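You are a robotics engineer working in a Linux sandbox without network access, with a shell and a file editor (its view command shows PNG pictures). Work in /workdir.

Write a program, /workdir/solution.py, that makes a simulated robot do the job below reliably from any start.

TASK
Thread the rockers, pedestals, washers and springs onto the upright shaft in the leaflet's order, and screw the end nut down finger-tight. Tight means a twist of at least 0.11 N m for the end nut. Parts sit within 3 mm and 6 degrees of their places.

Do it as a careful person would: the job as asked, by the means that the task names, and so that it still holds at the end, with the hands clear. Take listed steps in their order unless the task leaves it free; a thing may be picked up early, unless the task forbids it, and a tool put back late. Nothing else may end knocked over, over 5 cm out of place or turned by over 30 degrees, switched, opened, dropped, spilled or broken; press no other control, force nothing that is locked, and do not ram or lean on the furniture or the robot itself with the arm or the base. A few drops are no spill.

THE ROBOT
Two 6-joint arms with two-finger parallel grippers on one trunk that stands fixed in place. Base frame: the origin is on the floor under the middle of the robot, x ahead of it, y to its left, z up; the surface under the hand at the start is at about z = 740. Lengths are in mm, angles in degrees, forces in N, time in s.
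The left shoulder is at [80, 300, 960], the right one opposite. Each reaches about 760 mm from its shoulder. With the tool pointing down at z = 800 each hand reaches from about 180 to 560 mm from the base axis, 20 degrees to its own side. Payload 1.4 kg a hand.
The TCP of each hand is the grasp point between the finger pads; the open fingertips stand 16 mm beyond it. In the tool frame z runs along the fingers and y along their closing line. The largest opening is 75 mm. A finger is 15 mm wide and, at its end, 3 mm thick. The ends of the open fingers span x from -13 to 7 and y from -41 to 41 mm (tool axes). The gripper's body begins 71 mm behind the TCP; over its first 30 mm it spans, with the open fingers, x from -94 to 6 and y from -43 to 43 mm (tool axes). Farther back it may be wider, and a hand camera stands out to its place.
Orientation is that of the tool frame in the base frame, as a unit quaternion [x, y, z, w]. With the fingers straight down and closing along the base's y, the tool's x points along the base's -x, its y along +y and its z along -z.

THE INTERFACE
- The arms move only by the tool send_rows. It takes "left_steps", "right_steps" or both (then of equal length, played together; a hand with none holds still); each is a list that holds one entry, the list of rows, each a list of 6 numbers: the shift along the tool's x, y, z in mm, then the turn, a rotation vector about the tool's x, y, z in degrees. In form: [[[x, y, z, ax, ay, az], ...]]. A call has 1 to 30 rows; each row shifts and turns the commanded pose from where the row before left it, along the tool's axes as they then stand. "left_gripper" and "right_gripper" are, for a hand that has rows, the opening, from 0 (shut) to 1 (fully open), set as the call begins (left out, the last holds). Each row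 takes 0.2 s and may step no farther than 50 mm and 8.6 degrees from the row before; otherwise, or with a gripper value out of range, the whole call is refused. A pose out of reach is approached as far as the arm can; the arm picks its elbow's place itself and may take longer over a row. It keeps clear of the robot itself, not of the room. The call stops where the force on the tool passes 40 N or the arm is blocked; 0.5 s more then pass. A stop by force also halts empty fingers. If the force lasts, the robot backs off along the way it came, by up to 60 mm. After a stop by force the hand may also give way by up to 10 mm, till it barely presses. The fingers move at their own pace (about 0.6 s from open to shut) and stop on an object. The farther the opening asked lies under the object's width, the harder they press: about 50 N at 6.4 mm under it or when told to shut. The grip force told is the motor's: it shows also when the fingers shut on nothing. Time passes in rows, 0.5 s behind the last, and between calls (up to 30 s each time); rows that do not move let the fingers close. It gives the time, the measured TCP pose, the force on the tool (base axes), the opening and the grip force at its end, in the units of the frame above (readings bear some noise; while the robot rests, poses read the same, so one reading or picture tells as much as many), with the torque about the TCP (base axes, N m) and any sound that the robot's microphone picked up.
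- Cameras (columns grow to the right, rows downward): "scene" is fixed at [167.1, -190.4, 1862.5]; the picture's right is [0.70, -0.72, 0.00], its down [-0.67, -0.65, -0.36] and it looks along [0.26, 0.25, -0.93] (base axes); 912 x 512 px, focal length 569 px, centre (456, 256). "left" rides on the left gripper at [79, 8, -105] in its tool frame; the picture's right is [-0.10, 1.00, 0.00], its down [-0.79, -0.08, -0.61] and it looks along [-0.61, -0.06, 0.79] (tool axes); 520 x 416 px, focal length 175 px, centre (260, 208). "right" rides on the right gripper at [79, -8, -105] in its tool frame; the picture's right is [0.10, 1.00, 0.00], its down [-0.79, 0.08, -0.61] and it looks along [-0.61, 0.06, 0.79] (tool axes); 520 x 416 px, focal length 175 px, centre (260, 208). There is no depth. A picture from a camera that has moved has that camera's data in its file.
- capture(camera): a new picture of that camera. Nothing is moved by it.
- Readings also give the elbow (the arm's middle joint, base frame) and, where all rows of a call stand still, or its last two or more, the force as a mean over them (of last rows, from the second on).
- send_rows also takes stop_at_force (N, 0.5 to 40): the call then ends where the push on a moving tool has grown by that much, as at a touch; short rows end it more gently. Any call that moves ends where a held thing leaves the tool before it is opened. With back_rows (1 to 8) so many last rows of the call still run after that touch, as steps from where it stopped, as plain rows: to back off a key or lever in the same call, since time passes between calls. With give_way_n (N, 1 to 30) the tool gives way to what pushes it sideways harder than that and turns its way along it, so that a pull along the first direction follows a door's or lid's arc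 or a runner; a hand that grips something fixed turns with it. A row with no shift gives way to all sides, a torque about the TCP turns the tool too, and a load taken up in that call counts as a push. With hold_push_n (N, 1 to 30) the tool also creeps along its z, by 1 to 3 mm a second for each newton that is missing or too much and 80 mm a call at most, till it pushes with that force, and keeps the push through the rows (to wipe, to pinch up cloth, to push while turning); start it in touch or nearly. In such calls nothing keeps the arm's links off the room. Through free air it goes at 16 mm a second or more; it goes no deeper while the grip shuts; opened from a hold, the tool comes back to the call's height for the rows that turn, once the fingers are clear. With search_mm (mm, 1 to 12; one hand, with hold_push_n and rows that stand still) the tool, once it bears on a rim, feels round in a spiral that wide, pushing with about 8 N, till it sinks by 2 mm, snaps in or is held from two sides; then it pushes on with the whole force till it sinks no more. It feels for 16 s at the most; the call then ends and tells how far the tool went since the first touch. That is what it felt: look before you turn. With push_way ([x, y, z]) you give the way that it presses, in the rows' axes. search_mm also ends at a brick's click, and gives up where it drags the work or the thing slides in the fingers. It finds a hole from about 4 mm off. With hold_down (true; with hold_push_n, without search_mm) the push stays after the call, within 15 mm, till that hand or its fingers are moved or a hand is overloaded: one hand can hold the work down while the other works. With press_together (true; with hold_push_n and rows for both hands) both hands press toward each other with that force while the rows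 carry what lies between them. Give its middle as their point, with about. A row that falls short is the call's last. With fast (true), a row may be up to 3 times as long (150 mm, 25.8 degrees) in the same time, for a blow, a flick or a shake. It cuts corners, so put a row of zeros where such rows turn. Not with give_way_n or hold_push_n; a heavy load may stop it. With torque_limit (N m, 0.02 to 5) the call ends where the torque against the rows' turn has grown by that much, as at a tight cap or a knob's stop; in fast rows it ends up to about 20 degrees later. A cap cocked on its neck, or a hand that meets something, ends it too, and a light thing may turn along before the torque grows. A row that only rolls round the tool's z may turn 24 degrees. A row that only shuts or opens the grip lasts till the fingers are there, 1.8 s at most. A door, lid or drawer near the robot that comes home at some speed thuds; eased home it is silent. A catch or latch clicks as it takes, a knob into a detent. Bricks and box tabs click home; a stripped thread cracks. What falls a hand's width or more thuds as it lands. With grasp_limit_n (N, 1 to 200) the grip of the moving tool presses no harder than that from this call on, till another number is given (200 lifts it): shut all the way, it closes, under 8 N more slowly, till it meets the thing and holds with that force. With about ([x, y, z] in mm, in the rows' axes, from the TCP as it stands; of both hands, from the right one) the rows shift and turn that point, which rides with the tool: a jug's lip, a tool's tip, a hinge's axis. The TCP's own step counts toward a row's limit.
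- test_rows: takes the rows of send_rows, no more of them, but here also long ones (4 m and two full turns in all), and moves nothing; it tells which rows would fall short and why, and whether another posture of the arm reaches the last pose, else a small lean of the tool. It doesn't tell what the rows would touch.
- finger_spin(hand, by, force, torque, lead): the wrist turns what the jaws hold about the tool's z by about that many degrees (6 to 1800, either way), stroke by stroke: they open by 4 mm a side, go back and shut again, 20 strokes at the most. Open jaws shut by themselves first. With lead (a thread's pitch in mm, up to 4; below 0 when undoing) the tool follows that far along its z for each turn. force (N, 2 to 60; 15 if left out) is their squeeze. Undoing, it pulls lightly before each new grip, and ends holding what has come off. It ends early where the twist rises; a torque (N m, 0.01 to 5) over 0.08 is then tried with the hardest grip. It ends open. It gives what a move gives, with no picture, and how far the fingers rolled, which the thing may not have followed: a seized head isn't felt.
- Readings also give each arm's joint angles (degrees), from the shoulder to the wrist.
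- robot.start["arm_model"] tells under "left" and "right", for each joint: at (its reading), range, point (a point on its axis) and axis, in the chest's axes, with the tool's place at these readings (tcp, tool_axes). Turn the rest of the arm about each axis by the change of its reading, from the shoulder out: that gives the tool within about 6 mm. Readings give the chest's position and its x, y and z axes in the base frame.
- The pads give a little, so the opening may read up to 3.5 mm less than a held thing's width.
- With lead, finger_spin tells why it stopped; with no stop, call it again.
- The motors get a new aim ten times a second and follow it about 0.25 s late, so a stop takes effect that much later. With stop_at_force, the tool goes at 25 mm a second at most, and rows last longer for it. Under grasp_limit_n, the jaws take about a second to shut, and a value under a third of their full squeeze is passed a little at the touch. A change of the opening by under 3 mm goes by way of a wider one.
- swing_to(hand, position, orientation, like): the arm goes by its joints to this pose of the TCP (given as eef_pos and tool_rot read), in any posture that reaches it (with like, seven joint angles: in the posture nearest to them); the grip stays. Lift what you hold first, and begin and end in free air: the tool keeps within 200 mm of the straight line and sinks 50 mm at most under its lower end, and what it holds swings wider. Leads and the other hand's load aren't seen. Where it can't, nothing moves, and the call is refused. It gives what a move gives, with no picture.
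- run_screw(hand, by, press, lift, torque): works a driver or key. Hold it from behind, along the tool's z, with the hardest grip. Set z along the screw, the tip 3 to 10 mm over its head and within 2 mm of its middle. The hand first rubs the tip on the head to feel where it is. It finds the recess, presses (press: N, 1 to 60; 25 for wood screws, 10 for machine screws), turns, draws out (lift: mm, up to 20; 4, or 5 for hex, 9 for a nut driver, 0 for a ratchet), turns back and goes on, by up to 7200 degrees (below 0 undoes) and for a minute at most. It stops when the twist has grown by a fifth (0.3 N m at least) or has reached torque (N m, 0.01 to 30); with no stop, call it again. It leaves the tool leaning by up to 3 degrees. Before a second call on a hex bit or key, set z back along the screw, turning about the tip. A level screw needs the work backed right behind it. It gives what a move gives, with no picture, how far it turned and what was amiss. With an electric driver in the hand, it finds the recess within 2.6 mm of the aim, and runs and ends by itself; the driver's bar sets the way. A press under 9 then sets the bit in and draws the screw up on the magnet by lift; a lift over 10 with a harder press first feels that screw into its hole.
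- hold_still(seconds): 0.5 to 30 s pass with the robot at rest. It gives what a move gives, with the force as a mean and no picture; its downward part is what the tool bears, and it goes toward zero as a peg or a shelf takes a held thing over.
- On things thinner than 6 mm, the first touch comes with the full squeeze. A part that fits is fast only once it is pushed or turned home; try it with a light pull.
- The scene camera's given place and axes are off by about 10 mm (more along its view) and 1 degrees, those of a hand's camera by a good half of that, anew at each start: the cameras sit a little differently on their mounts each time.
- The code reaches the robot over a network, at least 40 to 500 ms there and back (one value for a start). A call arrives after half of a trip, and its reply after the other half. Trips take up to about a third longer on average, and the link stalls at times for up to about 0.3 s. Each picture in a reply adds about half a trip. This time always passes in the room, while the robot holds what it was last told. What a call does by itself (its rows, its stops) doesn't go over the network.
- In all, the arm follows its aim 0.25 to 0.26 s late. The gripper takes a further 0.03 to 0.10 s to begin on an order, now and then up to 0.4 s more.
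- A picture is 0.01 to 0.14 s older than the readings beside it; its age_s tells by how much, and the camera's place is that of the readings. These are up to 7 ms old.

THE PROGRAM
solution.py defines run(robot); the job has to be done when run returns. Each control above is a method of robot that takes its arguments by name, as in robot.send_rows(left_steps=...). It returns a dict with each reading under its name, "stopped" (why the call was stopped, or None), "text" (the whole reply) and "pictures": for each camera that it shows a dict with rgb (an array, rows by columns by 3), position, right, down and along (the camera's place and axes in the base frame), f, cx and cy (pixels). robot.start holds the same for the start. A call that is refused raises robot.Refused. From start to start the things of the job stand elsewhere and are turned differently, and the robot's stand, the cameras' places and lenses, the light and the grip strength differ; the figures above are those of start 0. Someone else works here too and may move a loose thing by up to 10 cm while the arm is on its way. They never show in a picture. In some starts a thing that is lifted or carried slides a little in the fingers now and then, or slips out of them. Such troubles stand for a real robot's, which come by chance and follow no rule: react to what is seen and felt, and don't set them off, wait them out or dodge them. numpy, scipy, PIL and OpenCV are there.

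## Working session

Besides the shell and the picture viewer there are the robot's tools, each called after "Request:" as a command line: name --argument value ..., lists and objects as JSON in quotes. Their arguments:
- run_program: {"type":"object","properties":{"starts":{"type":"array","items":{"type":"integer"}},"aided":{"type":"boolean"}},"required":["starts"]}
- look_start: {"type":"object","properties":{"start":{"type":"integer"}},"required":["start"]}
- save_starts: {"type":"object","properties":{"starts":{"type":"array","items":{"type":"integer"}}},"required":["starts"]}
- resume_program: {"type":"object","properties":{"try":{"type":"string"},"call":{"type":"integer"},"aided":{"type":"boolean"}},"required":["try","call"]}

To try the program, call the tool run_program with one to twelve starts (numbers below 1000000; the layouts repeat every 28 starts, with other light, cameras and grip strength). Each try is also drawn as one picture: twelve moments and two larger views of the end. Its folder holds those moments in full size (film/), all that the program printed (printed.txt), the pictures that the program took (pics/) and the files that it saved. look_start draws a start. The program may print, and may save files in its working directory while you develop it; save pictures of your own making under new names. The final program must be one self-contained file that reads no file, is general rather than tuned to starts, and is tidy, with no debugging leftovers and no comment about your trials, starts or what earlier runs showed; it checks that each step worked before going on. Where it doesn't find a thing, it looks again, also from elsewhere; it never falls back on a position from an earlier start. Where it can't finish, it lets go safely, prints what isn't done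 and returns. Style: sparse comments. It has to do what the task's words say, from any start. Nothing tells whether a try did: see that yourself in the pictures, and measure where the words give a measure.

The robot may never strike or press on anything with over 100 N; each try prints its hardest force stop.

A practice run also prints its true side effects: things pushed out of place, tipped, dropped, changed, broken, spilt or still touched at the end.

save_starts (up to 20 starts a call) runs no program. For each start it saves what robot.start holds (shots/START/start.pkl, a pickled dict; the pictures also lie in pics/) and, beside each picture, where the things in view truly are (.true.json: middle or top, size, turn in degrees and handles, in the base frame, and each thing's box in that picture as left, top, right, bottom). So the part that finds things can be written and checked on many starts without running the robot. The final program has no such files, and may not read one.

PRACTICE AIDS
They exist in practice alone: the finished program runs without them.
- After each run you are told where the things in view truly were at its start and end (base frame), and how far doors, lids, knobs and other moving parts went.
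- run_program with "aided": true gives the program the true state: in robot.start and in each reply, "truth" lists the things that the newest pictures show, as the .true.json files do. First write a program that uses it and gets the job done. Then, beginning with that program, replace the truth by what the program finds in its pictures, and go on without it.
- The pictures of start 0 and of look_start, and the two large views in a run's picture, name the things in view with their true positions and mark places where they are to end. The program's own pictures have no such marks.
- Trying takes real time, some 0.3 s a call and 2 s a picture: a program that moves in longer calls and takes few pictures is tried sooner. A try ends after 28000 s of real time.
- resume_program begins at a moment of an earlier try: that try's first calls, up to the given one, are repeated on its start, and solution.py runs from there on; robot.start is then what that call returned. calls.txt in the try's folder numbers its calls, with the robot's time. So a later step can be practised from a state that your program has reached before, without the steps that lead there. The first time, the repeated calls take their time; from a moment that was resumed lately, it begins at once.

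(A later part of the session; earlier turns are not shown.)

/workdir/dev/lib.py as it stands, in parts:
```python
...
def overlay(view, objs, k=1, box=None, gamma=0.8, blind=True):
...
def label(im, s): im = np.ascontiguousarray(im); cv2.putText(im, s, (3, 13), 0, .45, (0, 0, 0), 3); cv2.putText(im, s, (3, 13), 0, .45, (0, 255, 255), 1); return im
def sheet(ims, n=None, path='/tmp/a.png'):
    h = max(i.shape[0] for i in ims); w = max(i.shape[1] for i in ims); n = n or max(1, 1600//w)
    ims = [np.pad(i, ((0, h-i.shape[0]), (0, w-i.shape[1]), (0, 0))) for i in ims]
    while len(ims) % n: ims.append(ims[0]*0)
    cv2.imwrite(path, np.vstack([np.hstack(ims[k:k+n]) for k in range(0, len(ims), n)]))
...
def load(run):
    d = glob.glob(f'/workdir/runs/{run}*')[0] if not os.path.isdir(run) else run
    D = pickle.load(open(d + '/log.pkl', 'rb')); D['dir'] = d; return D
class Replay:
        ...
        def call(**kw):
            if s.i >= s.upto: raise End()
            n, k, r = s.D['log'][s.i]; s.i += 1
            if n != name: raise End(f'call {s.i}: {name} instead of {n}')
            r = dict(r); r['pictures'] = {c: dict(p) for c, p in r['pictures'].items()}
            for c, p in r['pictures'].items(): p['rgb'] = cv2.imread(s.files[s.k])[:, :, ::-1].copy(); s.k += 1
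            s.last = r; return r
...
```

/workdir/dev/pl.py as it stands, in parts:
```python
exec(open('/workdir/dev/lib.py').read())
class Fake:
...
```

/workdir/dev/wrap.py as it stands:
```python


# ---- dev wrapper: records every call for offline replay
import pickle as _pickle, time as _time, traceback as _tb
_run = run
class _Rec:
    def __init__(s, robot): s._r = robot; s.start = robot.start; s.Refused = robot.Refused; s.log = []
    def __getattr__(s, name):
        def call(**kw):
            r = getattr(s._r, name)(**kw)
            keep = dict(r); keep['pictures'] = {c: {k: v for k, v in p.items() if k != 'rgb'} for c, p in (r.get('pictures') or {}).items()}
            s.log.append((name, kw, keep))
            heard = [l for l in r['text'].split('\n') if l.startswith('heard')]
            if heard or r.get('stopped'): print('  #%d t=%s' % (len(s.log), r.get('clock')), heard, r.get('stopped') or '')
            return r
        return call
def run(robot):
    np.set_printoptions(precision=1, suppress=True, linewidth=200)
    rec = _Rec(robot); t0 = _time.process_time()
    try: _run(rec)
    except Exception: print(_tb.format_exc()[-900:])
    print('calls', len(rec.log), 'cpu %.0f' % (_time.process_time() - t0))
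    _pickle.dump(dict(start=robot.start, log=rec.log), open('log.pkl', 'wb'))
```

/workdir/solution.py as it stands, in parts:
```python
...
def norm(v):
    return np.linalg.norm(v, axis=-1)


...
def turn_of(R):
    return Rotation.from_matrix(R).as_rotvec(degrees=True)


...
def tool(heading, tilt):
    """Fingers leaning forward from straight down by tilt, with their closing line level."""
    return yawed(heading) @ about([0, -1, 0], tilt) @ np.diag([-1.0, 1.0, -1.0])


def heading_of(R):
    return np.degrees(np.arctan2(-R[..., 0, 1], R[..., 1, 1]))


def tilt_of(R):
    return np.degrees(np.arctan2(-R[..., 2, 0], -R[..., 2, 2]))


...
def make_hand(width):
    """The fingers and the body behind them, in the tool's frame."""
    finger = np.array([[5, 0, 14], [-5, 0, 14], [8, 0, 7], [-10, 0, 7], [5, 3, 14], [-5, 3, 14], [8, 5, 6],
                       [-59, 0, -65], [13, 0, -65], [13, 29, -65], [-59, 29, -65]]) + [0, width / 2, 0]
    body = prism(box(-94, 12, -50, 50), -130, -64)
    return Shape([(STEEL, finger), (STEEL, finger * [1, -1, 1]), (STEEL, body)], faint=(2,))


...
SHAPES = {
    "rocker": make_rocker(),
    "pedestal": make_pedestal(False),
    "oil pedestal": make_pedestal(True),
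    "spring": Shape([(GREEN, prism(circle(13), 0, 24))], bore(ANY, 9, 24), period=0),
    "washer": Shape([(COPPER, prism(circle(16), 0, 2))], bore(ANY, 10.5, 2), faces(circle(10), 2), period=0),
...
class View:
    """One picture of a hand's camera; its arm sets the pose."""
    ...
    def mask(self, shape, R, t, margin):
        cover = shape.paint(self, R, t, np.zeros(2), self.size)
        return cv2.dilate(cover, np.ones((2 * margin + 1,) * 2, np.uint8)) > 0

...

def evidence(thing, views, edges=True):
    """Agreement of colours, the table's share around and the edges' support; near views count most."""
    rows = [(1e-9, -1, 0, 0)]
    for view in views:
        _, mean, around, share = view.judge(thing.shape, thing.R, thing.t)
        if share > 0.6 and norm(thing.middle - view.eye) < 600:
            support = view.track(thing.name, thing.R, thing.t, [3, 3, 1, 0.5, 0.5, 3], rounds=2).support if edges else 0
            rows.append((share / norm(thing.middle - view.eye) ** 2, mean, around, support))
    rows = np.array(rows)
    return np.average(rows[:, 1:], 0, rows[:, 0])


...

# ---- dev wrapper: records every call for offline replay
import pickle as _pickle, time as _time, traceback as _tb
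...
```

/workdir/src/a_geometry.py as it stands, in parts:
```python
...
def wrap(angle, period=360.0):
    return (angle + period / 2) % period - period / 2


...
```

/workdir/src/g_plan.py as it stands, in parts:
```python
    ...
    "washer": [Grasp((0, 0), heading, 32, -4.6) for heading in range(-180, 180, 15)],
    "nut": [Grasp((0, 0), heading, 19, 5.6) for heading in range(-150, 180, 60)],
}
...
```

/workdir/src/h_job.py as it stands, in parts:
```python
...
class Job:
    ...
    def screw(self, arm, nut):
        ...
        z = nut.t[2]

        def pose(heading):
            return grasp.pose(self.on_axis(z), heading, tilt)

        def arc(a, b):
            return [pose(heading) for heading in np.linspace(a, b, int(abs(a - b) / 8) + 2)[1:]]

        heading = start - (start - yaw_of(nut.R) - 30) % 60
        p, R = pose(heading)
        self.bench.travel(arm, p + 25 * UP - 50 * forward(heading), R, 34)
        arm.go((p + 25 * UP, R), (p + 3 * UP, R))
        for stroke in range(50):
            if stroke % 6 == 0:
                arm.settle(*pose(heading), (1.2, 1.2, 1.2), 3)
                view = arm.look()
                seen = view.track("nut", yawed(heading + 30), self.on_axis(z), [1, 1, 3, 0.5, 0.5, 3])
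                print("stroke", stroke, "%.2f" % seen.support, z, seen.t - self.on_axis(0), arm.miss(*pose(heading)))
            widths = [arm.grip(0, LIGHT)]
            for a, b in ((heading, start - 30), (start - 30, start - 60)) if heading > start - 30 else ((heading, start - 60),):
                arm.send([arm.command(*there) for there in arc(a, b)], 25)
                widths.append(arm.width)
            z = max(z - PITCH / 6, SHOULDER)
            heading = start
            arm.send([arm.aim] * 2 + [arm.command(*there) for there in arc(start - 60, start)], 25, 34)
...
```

```bash
cd /workdir; sed -i 's/for heading in range(-150, 180, 60)/for heading in range(-180, 180, 60)/' src/g_plan.py; sed -i 's/(start - yaw_of(nut.R) - 30) % 60/(start - yaw_of(nut.R)) % 60/; s/yawed(heading + 30), self.on_axis/yawed(heading), self.on_axis/' src/h_job.py; python3 - <<'E'
s=open('/workdir/dev/wrap.py').read()
s=s.replace("    print('calls'","    print('.' * 1500)\n    print('calls'") if False else s
open('/workdir/dev/wrap.py','w').write(s)
E
./build.sh dev
```

```text
1516 solution.py
```

Request:
run_program --starts '[9,11,5]' --aided true

```text
start 9: the program ran to its end; ended at 897 s after 498 calls; force stops 1, the hardest at 40 N; side effects: none; picture: runs/015_start9/film.png
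truly, at the start (base frame, mm): inlet rocker middle [520.0, 217.0, 749.0], turned 92.0 degrees; plain pedestal middle [650.0, -213.0, 751.0], turned 17.0 degrees; exhaust rocker middle [514.0, 330.0, 749.0], turned 13.0 degrees; thrust washer middle [495.0, -354.0, 757.0], turned -90.0 degrees; spacer spring middle [409.0, 54.0, 752.0], turned 179.0 degrees; thrust washer middle [495.0, -302.0, 757.0], turned -90.0 degrees; inlet rocker middle [631.0, 180.0, 749.0], turned -151.0 degrees; oil-feed pedestal middle [395.0, -146.0, 751.0], turned 27.0 degrees; exhaust rocker middle [417.0, -26.0, 749.0], turned -140.0 degrees; thrust washer middle [495.0, -250.0, 757.0], turned -90.0 degrees; spacer spring middle [554.0, -145.0, 752.0], turned -167.0 degrees; thrust washer middle [495.0, -198.0, 757.0], turned -90.0 degrees; inlet rocker middle [323.0, 71.0, 749.0], turned -82.0 degrees; plain pedestal middle [635.0, -334.0, 751.0], turned -93.0 degrees; exhaust rocker middle [404.0, 139.0, 749.0], turned 60.0 degrees; thrust washer middle [495.0, -146.0, 757.0], turned -90.0 degrees
truly, at the end (base frame, mm): inlet rocker middle [524.0, 2.0, 803.0], turned -66.0 degrees; plain pedestal middle [513.0, 7.0, 863.0], turned -106.0 degrees; exhaust rocker middle [549.0, -83.0, 752.0], turned -27.0 degrees; thrust washer middle [520.0, 5.0, 920.0], turned 35.0 degrees; spacer spring middle [520.0, 6.0, 906.0], turned -175.0 degrees; thrust washer middle [495.0, -302.0, 757.0], turned -90.0 degrees; inlet rocker middle [522.0, 0.0, 821.0], turned -84.0 degrees; oil-feed pedestal middle [395.0, -146.0, 751.0], turned 27.0 degrees; exhaust rocker middle [522.0, 0.0, 883.0], turned -90.0 degrees; thrust washer middle [520.0, 5.0, 893.0], turned 60.0 degrees; spacer spring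 middle [670.0, -129.0, 752.0], turned 61.0 degrees; thrust washer middle [495.0, -198.0, 757.0], turned -90.0 degrees; inlet rocker middle [522.0, 0.0, 785.0], turned -89.0 degrees; plain pedestal middle [523.0, -1.0, 841.0], turned 28.0 degrees; exhaust rocker middle [404.0, 139.0, 749.0], turned 60.0 degrees; thrust washer middle [774.0, -41.0, 741.0], turned -83.0 degrees
truly, parts that move: bronze bush slides from 0 (shut) to 24 (open) mm: 0 at the start, 0 to 0 on the way, 0 at the end
missing []
direct inlet rocker [321.1  76.4 740. ] right 170 50.0 -2
  #59 t=136.3 [] stopped in row 12 (right hand): the force on the tool passed its limit at 40 N (the readings are from after the stop); the commanded pose is now the measured one
trouble: the right arm stopped: stopped in row 12 (right hand): the force on the tool passed its limit at 40 N (the readings are from after the stop); the commanded pose is now the measured one
direct inlet rocker [523.6 212.5 740. ] left -20 47.0 -7
trouble: the inlet rocker doesn't go onto the shaft
  #130 t=283.8 ['heard: thud'] 
restage inlet rocker [636.5 184.  740. ] left 180 30.0 -4
direct inlet rocker [559.  239.1 740. ] left 20 50.0 -3
inlet rocker 0.63 [0.3 0.2 1.5] [-0.2  0.2  1.9]
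direct plain pedestal [ 643.8 -336.   740. ] right 90 44.0 -4
trouble: the plain pedestal doesn't go onto the shaft
  #199 t=386.9 ['heard: thud'] 
restage plain pedestal [ 648.5 -207.5  740. ] right 0 30.0 -6
direct plain pedestal [ 401.3 -359.9  740. ] right 90 50.0 -0
plain pedestal 0.43 [ 0.   1.3 -0.1] [ 0.   0.  -1.6]
direct exhaust rocker [511.2 327.8 740. ] left 0 50.0 -1
trouble: the exhaust rocker doesn't go onto the shaft
  #302 t=566.7 ['heard: thud'] 
direct exhaust rocker [421.2 -21.1 740. ] right 180 50.0 -1
exhaust rocker 0.39 [-0.   0.1 -1.5] [-0.1  0.  -0.6]
direct washer [ 496.6 -198.3  756. ] right -60 50.0 -8
trouble: the washer has moved
direct washer [ 496.6 -250.5  756. ] right -75 50.0 -8
washer 0.19 [-0.1 -0.1 -1.7] [-0.  -0.1 -0. ]
direct spring [410.7  54.3 740. ] left -75 50.0 0
spring 0.25 [-0.2  0.8  1.2] [-0.1  0.1  0. ]
direct washer [ 496.4 -355.4  756. ] right -90 50.0 -8
washer 0.42 [ 0.9 -0.7 -2.1] [ 0.  -0.2 -0. ]
restage inlet rocker [ 415.  -200.4  740. ] right -20 0.0 -6
trouble: the inlet rocker has moved
trouble: no inlet rocker is to be seen
trouble: no inlet rocker is to be seen
trouble: no inlet rocker is to be seen
trouble: no inlet rocker is to be seen
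trouble: no inlet rocker is to be seen
trouble: no inlet rocker is to be seen
Traceback (most recent call last):
  File "solution.py", line 1513, in run
    try: _run(rec)
         ~~~~^^^^^
  File "solution.py", line 1493, in run
    Job(robot).run()
    ~~~~~~~~~~~~~~^^
  File "solution.py", line 1487, in run
    raise Trouble(f"the {kind} is not on the shaft")
<run_path>.Trouble: the inlet rocker is not on the shaft

calls 498 cpu 90

start 11: the program ran to its end; ended at 730 s after 425 calls; force stops 2, the hardest at 40 N; side effects: none; picture: runs/015_start11/film.png
truly, at the start (base frame, mm): inlet rocker middle [529.0, 287.0, 749.0], turned 44.0 degrees; plain pedestal middle [552.0, -96.0, 751.0], turned 6.0 degrees; exhaust rocker middle [319.0, 202.0, 749.0], turned -118.0 degrees; thrust washer middle [445.0, -354.0, 757.0], turned -90.0 degrees; spacer spring middle [533.0, -215.0, 752.0], turned -105.0 degrees; thrust washer middle [445.0, -302.0, 757.0], turned -90.0 degrees; inlet rocker middle [351.0, 87.0, 749.0], turned 171.0 degrees; oil-feed pedestal middle [332.0, -175.0, 751.0], turned 152.0 degrees; exhaust rocker middle [444.0, 144.0, 749.0], turned -66.0 degrees; thrust washer middle [445.0, -250.0, 757.0], turned -90.0 degrees; spacer spring middle [275.0, -42.0, 752.0], turned 124.0 degrees; thrust washer middle [445.0, -198.0, 757.0], turned -90.0 degrees; inlet rocker middle [345.0, -8.0, 749.0], turned 117.0 degrees; plain pedestal middle [359.0, -307.0, 751.0], turned -172.0 degrees; exhaust rocker middle [339.0, 319.0, 749.0], turned 113.0 degrees; thrust washer middle [445.0, -146.0, 757.0], turned -90.0 degrees
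truly, at the end (base frame, mm): inlet rocker middle [472.0, 1.0, 803.0], turned -82.0 degrees; plain pedestal middle [462.0, 5.0, 823.0], turned -90.0 degrees; exhaust rocker middle [471.0, 0.0, 843.0], turned -94.0 degrees; thrust washer middle [470.0, 5.0, 856.0], turned -68.0 degrees; spacer spring middle [470.0, 4.0, 869.0], turned -123.0 degrees; inlet rocker middle [472.0, 0.0, 785.0], turned -89.0 degrees; oil-feed pedestal middle [319.0, -163.0, 751.0], turned 164.0 degrees; exhaust rocker middle [474.0, 2.0, 892.0], turned -62.0 degrees; thrust washer middle [445.0, -250.0, 757.0], turned -90.0 degrees; spacer spring middle [275.0, -42.0, 752.0], turned 124.0 degrees; inlet rocker middle [472.0, 1.0, 910.0], turned -83.0 degrees; plain pedestal middle [359.0, -307.0, 751.0], turned -172.0 degrees; exhaust rocker middle [339.0, 319.0, 749.0], turned 113.0 degrees; thrust washer middle [445.0, -146.0, 757.0], turned -90.0 degrees; end nut middle [324.0, -399.0, 747.0], turned -3.0 degrees
and): the force on the tool passed its limit at 40 N (the readings are from after the stop); the commanded pose is now the measured one
direct inlet rocker [527.  283.4 740. ] left 0 44.0 -4
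inlet rocker 0.46 [0.9 0.2 1.7] [-0.3  0.3 -0.5]
direct plain pedestal [552.2 -87.7 740. ] right 90 50.0 -0
plain pedestal 0.38 [-0.7 -1.3 -3.7] [0.1 0.1 3.4]
direct exhaust rocker [319.9 209.6 740. ] right 180 50.0 -0
trouble: the exhaust rocker has moved
direct exhaust rocker [318.2 215.8 740. ] right 180 50.0 -0
exhaust rocker 0.57 [ 0.3 -0.4  0.3] [-0.   0.2 -2.9]
direct washer [ 446.1 -301.8  756. ] right 75 50.0 -8
  #161 t=268.6 [] stopped in row 10 (right hand): the force on the tool passed its limit at 40 N (the readings are from after the stop); the commanded pose is now the measured one
trouble: the right arm stopped: stopped in row 10 (right hand): the force on the tool passed its limit at 40 N (the readings are from after the stop); the commanded pose is now the measured one
direct washer [ 446.3 -354.   756. ] right 60 50.0 -8
washer 0.42 [-0.5 -0.  -0.5] [ 0.2 -0.1  0. ]
direct spring [ 534.4 -214.3  740. ] right 90 50.0 0
spring 0.85 [-1.7  1.6 -3.1] [-0.1 -0.1  0. ]
direct washer [ 446. -197.  756.] right 90 50.0 -8
washer 0.67 [-0.   0.1 -1.5] [-0.2 -0.3  0. ]
direct inlet rocker [501.5 153.2 740. ] left -10 50.0 -2
trouble: the inlet rocker doesn't go onto the shaft
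direct inlet rocker [348.6 -10.3 740. ] right 200 44.0 -14
inlet rocker 0.56 [-2.3 -1.6  1.7] [-0.2 -0.1 -4. ]
restage oil pedestal [ 333.4 -172.8  740. ] right 270 0.0 -0
direct oil pedestal [ 320.9 -159.5  740. ] left 90 50.0 -0
trouble: the oil pedestal has moved
direct oil pedestal [ 320.4 -160.   740. ] left 90 50.0 -0
trouble: the oil pedestal has moved
direct oil pedestal [ 320.5 -159.6  740. ] left 90 50.0 -0
trouble: the oil pedestal has moved
direct oil pedestal [ 320.3 -159.3  740. ] left 90 50.0 -0
trouble: the oil pedestal has moved
direct oil pedestal [ 320.3 -159.4  740. ] left 90 50.0 -0
trouble: the oil pedestal has moved
direct oil pedestal [ 320.4 -159.5  740. ] left 90 50.0 -0
trouble: the oil pedestal has moved
Traceback (most recent call last):
  File "solution.py", line 1513, in run
    try: _run(rec)
         ~~~~^^^^^
  File "solution.py", line 1493, in run
    Job(robot).run()
    ~~~~~~~~~~~~~~^^
  File "solution.py", line 1487, in run
    raise Trouble(f"the {kind} is not on the shaft")
<run_path>.Trouble: the oil pedestal is not on the shaft

calls 425 cpu 74

start 5: the program ran to its end; ended at 845 s after 444 calls; force stops 3, the hardest at 40 N; side effects: none; picture: runs/015_start5/film.png
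truly, at the start (base frame, mm): inlet rocker middle [489.0, 153.0, 749.0], turned 49.0 degrees; plain pedestal middle [417.0, -279.0, 751.0], turned 39.0 degrees; exhaust rocker middle [558.0, 271.0, 749.0], turned -29.0 degrees; thrust washer middle [545.0, -404.0, 757.0], turned -90.0 degrees; spacer spring middle [425.0, -37.0, 752.0], turned -165.0 degrees; thrust washer middle [545.0, -352.0, 757.0], turned -90.0 degrees; inlet rocker middle [585.0, 92.0, 749.0], turned -130.0 degrees; oil-feed pedestal middle [644.0, -447.0, 751.0], turned 55.0 degrees; exhaust rocker middle [653.0, -209.0, 749.0], turned -113.0 degrees; thrust washer middle [545.0, -300.0, 757.0], turned -90.0 degrees; spacer spring middle [371.0, -348.0, 752.0], turned 68.0 degrees; thrust washer middle [545.0, -248.0, 757.0], turned -90.0 degrees; inlet rocker middle [464.0, -153.0, 749.0], turned -21.0 degrees; plain pedestal middle [661.0, -310.0, 751.0], turned -113.0 degrees; exhaust rocker middle [386.0, 202.0, 749.0], turned -90.0 degrees; thrust washer middle [545.0, -196.0, 757.0], turned -90.0 degrees
truly, at the end (base frame, mm): inlet rocker middle [573.0, -49.0, 894.0], turned -72.0 degrees; plain pedestal middle [562.0, -46.0, 827.0], turned -84.0 degrees; exhaust rocker middle [558.0, 271.0, 749.0], turned -29.0 degrees; thrust washer middle [545.0, -404.0, 757.0], turned -90.0 degrees; spacer spring middle [425.0, -37.0, 752.0], turned -165.0 degrees; thrust washer middle [570.0, -45.0, 883.0], turned 41.0 degrees; inlet rocker middle [572.0, -50.0, 785.0], turned -92.0 degrees; oil-feed pedestal middle [644.0, -447.0, 751.0], turned 55.0 degrees; exhaust rocker middle [653.0, -209.0, 749.0], turned -113.0 degrees; thrust washer middle [545.0, -300.0, 757.0], turned -90.0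 degrees; spacer spring middle [570.0, -46.0, 870.0], turned -178.0 degrees; thrust washer middle [545.0, -248.0, 757.0], turned -90.0 degrees; inlet rocker middle [464.0, -153.0, 749.0], turned -21.0 degrees; plain pedestal middle [562.0, -45.0, 805.0], turned -85.0 degrees; exhaust rocker middle [569.0, -50.0, 847.0], turned -118.0 degrees; thrust washer middle [570.0, -45.0, 857.0], turned 24.0 degrees
4.0 -8
  #85 t=182.4 [] stopped in row 17 (right hand): the force on the tool passed its limit at 40 N (the readings are from after the stop); the commanded pose is now the measured one
trouble: the right arm stopped: stopped in row 17 (right hand): the force on the tool passed its limit at 40 N (the readings are from after the stop); the commanded pose is now the measured one
restage plain pedestal [ 412.3 -274.5  740. ] right 270 0.0 -1
direct plain pedestal [ 400.3 -279.5  740. ] left 90 50.0 -1
plain pedestal 0.58 [-0.1 -0.8  1.1] [-0.1  0.2  3.4]
direct exhaust rocker [384.8 208.2 740. ] right 180 50.0 -3
exhaust rocker 0.42 [ 0.1 -0.5 -2.2] [0.  0.5 0.5]
direct washer [ 545.7 -249.1  756. ] right -75 50.0 -8
trouble: the washer has moved
direct washer [ 545.7 -197.1  756. ] right -45 50.0 -8
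washer 0.59 [ 1.1 -0.9 -0.7] [0. 0. 0.]
direct spring [ 370.6 -349.9  740. ] right -75 50.0 0
spring 0.88 [-1.1  1.  -1.2] [-0.3 -0.3 -0. ]
direct washer [ 545.8 -353.6  756. ] right -75 50.0 -8
washer 0.85 [-1.4  1.  -0.4] [0.  0.2 0. ]
direct inlet rocker [488.  148.4 740. ] left 0 50.0 -8
  #336 t=654.5 [] stopped in row 2 (left hand): the force on the tool passed its limit at 40 N (the readings are from after the stop); the commanded pose is now the measured one
trouble: the left arm stopped: stopped in row 2 (left hand): the force on the tool passed its limit at 40 N (the readings are from after the stop); the commanded pose is now the measured one
direct inlet rocker [ 459.1 -153.7  740. ] left 0 50.0 -8
trouble: the fingers read 0.1 mm on the inlet rocker
direct inlet rocker [ 458.9 -155.3  740. ] left 0 50.0 -8
trouble: the fingers read 0.0 mm on the inlet rocker
direct inlet rocker [ 457.4 -156.5  740. ] left 0 50.0 -8
trouble: the fingers read 0.2 mm on the inlet rocker
direct inlet rocker [ 457.1 -156.6  740. ] left 0 50.0 -8
trouble: the fingers read 0.2 mm on the inlet rocker
direct inlet rocker [ 457.6 -156.2  740. ] left 0 50.0 -8
trouble: the fingers read 0.0 mm on the inlet rocker
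direct inlet rocker [ 457.7 -156.7  740. ] left 0 50.0 -8
trouble: the fingers read 0.4 mm on the inlet rocker
Traceback (most recent call last):
  File "solution.py", line 1513, in run
    try: _run(rec)
         ~~~~^^^^^
  File "solution.py", line 1493, in run
    Job(robot).run()
    ~~~~~~~~~~~~~~^^
  File "solution.py", line 1487, in run
    raise Trouble(f"the {kind} is not on the shaft")
<run_path>.Trouble: the inlet rocker is not on the shaft

calls 444 cpu 69
```

```bash
cd /workdir; export OMP_NUM_THREADS=1; cat > dev/tr.py <<'E'
# replays a run with its own solution.py and stores a trace:  python3 dev/tr.py RUN...
import sys, inspect, io, contextlib
exec(open('/workdir/dev/lib.py').read())
def trace(run):
    rb = Replay(run); src = open(rb.D['dir'] + '/solution.py').read().split('# ---- dev wrapper')[0]
    import types; M = types.ModuleType('sol'); sys.modules['sol'] = M; G = M.__dict__; exec(compile(src, 'sol', 'exec'), G)
    calls, views, tracks = {}, {}, []
    def where(): return '>'.join(f.function for f in inspect.stack(0)[2:7][::-1] if f.filename == 'sol' and f.function not in ('<listcomp>', 'send', 'run'))
    take, look, track = G['Arm'].take, G['Arm'].look, G['View'].track
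    def take2(a, r):
        take(a, r)
        if rb.i: calls[rb.i] = dict(arm=a.name, pose=a.pose, q=a.joints, lag=a.aim[0] - a.reading[0], lagR=turn_of(a.aim[1] @ a.reading[1].T), where=where(), bias=a.bias.copy())
    def look2(a, picture=None):
        v = look(a, picture); v.call = rb.i
        views[rb.i] = dict(arm=a.name, eye=v.eye, R=v.R, tool=v.tool, f=v.f, width=a.width, where=where(), file=rb.files[rb.k - 1] if rb.k else None, things=[(x.name, x.R.copy(), x.t.copy()) for x in job.bench.things + job.bench.stack], load=job.load and (job.load.name, job.load.R.copy(), job.load.t.copy())); return v
    def track2(v, name, R, t, *a, **k):
        s = track(v, name, R, t, *a, **k); w = inspect.currentframe().f_back.f_code.co_name
        if w not in ('evidence', 'refine', '<listcomp>'): tracks.append(dict(call=v.call, name=name, R0=R, t0=t, R=s.R, t=s.t, support=s.support, n=0 if s.points is None else len(s.points), where=w))
        return s
    G['Arm'].take, G['Arm'].look, G['View'].track = take2, look2, track2
    out = []
    G['print'] = lambda *a, **k: out.append((rb.i, ' '.join(map(str, a))))
    job = G['Job'](rb)
    try: job.run()
    except (End, Exception) as e: out.append((rb.i, 'EXIT ' + repr(e)))
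    b = job.bench
    pickle.dump(dict(calls=calls, views=views, tracks=tracks, out=out, errors=[a.error for a in b.arms], fixture=(b.fixture.R, b.fixture.t), maps=(b.to_wall, b.to_edge)), open(rb.D['dir'] + '/trace.pkl', 'wb'))
    print(run, 'traced', rb.i, 'of', len(rb.D['log']))
for run in sys.argv[1:]: trace(run)
E
cat >> dev/lib.py <<'E'
def traced(run):
    D = load(run); D.update(pickle.load(open(D['dir'] + '/trace.pkl', 'rb'))); return D
def tview(D, i):
    e = D['views'][i]; v = View(dict(rgb=cv2.imread(e['file'])[:, :, ::-1].copy(), f=e['f'], cx=260, cy=208), None, None)
    v.eye, v.R, v.tool = e['eye'], e['R'], e['tool']; v.blind = v.mask(make_hand(e['width']), *v.tool[::-1], 4); return v
E
cat > dev/lg.py <<'E'
# python3 dev/lg.py RUN from to
exec(open('/workdir/dev/lib.py').read())
D = traced(sys.argv[1]); print('fixture', D['fixture'][1])
for a, b in zip(sys.argv[2::2], sys.argv[3::2]):
  for i in range(int(a), int(b) + 1):
    n, kw, r = D['log'][i - 1]
    if i in D['calls']:
        c = D['calls'][i]; h = c['arm']; p, R = c['pose']
        print(i, h[0], c['where'].split('>', 1)[-1][-24:], len(kw[h + '_steps'][0]), p, 'h%.0f t%.0f' % (heading_of(R), tilt_of(R)), 'lag', c['lag'], 'F', np.round(r[h + '_contact_force']).astype(int), 'T%.1f' % norm(np.array(r[h + '_wrist_torque'])), 'w', r[h + '_gripper_width'], (r['stopped'] or '')[:22])
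    else: print(i, n, *['| %s %s s%.2f n%d d%s r%s' % (t['where'], t['name'], t['support'], t['n'], t['t'] - t['t0'], turn_of(t['R'] @ t['R0'].T)) for t in D['tracks'] if t['call'] == i][:3])
    for k, s in D['out']:
        if k == i: print('   >>', s[:100])
E
cat > dev/pic.py <<'E'
# python3 dev/pic.py zoom x0,y0,x1,y1 RUN:call[,call] ...
exec(open('/workdir/dev/lib.py').read())
ims = []; k = float(sys.argv[1]); bx = eval(sys.argv[2])
for spec in sys.argv[3:]:
    run, idx = spec.split(':'); D = traced(run)
    for i in ([i for i, v in D['views'].items() if idx in v['where']] if not idx[0].isdigit() else map(int, idx.split(','))):
        v = tview(D, i); T = [t for t in D['tracks'] if t['call'] == i]
        ims.append(label(overlay(v, [(SHAPES[t['name']], t['R'], t['t']) for t in T] if not os.environ.get('RAW') else [], k, bx, blind=not os.environ.get('RAW')), '%s %d %s' % (run[-3:], i, ' '.join('%.2f' % t['support'] for t in T))))
sheet(ims)
E
(python3 dev/tr.py 015_start9 & python3 dev/tr.py 015_start11 015_start5; wait); python3 dev/lg.py 015_start9 48 60 118 131
```

```text
015_start9 traced 498 of 498
015_start11 traced 425 of 425
015_start5 traced 444 of 444
fixture [521.    4.5 740. ]
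48 capture | check_load rocker s0.74 n149 d[-0.2 -1.5  1.5] r[ 0.5 -0.1 -0.3]
49 r thread>go 3 [ 517.8   -2.2 1048.5] h70 t49 lag [1.6 3.3 6.3] F [-7 -2 -5] T0.1 w 28.9 
50 r thread>settle>go 1 [ 519.8   -0.3 1038.5] h70 t49 lag [1.  4.1 8.8] F [2 1 0] T0.1 w 28.9 
51 r thread>settle>go 1 [ 520.6    0.3 1045.6] h70 t49 lag [-0.1  4.7  9.5] F [-5 -2 -5] T0.1 w 28.9 
52 r thread>settle>go 1 [ 519.7    2.  1045.8] h71 t49 lag [-0.   3.7 11.2] F [6 2 1] T0.1 w 28.9 
53 r thread>settle>go 1 [ 519.     1.5 1046.3] h70 t49 lag [ 0.5  3.4 12.4] F [ 0  0 -2] T0.1 w 28.9 
54 r thread>go 7 [ 519.5    1.6 1024.9] h71 t51 lag [ 0.1  3.4 -1.3] F [4 0 5] T0.1 w 28.9 
55 r thread>go 10 [ 519.1    0.9 1022.9] h70 t51 lag [0.5 4.1 0.7] F [3 0 1] T0.1 w 28.9 
56 r thread>go 10 [ 519.1    1.  1015.5] h70 t50 lag [0.4 3.9 8.2] F [ 0  0 -2] T0.1 w 28.9 
57 r thread>go 6 [521.3  -1.1 972.3] h79 t50 lag [-1.2  5.7  5.3] F [-13  -5  -5] T0.2 w 28.9 
58 r thread>grip 1 [520.5   0.6 972.1] h80 t50 lag [-0.4  4.   5.6] F [-11  -4  -5] T0.1 w 29.4 
59 r thread>go 14 [520.5   0.1 867.7] h81 t59 lag [ -0.4   4.3 -61.7] F [2 0 0] T0.4 w 29.4 stopped in row 12 (rig
   >> trouble: the right arm stopped: stopped in row 12 (right hand): the force on the tool passed its lim
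60 r grip 1 [520.6  -0.1 867.5] h80 t59 lag [-0.1  0.2  0.2] F [ 2  0 -1] T0.0 w 74.9 
118 l pick>grip 1 [520.1 206.  755.7] h73 t47 lag [-0.1  0.6  2.6] F [-1  0  0] T0.1 w 28.7 
119 l pick>go 4 [517.3 206.8 824.6] h73 t47 lag [ 2.8 -0.2  9. ] F [ 3 -1 -4] T0.1 w 28.7 
120 l thread>travel>sweep 23 [ 496.6   66.1 1044. ] h-69 t45 lag [ 1.8  0.4 12. ] F [-5  1 -4] T0.1 w 28.7 
121 capture | check_load rocker s0.68 n130 d[-0.7 -0.5  0.7] r[ 0.3 -0.2 -0. ]
122 l thread>go 3 [ 517.1   10.7 1046.5] h-70 t46 lag [ 2.6 -0.1  8.6] F [-12   7  -7] T0.2 w 28.7 
123 l thread>settle>go 1 [ 519.4    9.4 1036.9] h-70 t46 lag [ 2.7  0.8 12.4] F [11 -5  4] T0.1 w 28.7 
124 l thread>settle>go 1 [ 519.8   10.5 1048. ] h-70 t47 lag [ 2.8  0.5 10.5] F [ 4 -3  0] T0.0 w 28.7 
125 l thread>go 7 [ 520.4   10.3 1027.1] h-70 t49 lag [ 2.5  0.5 -4.1] F [-2  1  2] T0.1 w 28.6 
126 l thread>go 10 [ 519.6    9.2 1027.8] h-70 t49 lag [ 3.3  1.5 -4.8] F [ 3 -2  4] T0.2 w 28.6 
127 l thread>go 10 [ 519.7    9.4 1027.7] h-70 t49 lag [ 3.2  1.3 -4.7] F [ 2 -2  4] T0.2 w 28.6 
128 l thread>go 12 [ 519.1    8.3 1028.2] h-70 t49 lag [ 3.8  2.5 -5.2] F [ 9 -4  7] T0.2 w 28.6 
129 l thread>go 2 [ 520.1   10.  1056.8] h-70 t48 lag [2.6 0.8 8.6] F [-8  4 -7] T0.1 w 28.6 
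   >> trouble: the inlet rocker doesn't go onto the shaft
130 l grip 1 [ 522.7    9.6 1063. ] h-70 t49 lag [0.1 1.2 2.1] F [ 1 -1  0] T0.0 w 74.9 
131 l go 3 [ 505.    55.1 1103.7] h-70 t49 lag [1.  2.4 3.2] F [-10   2  -8] T0.1 w 74.9 
```

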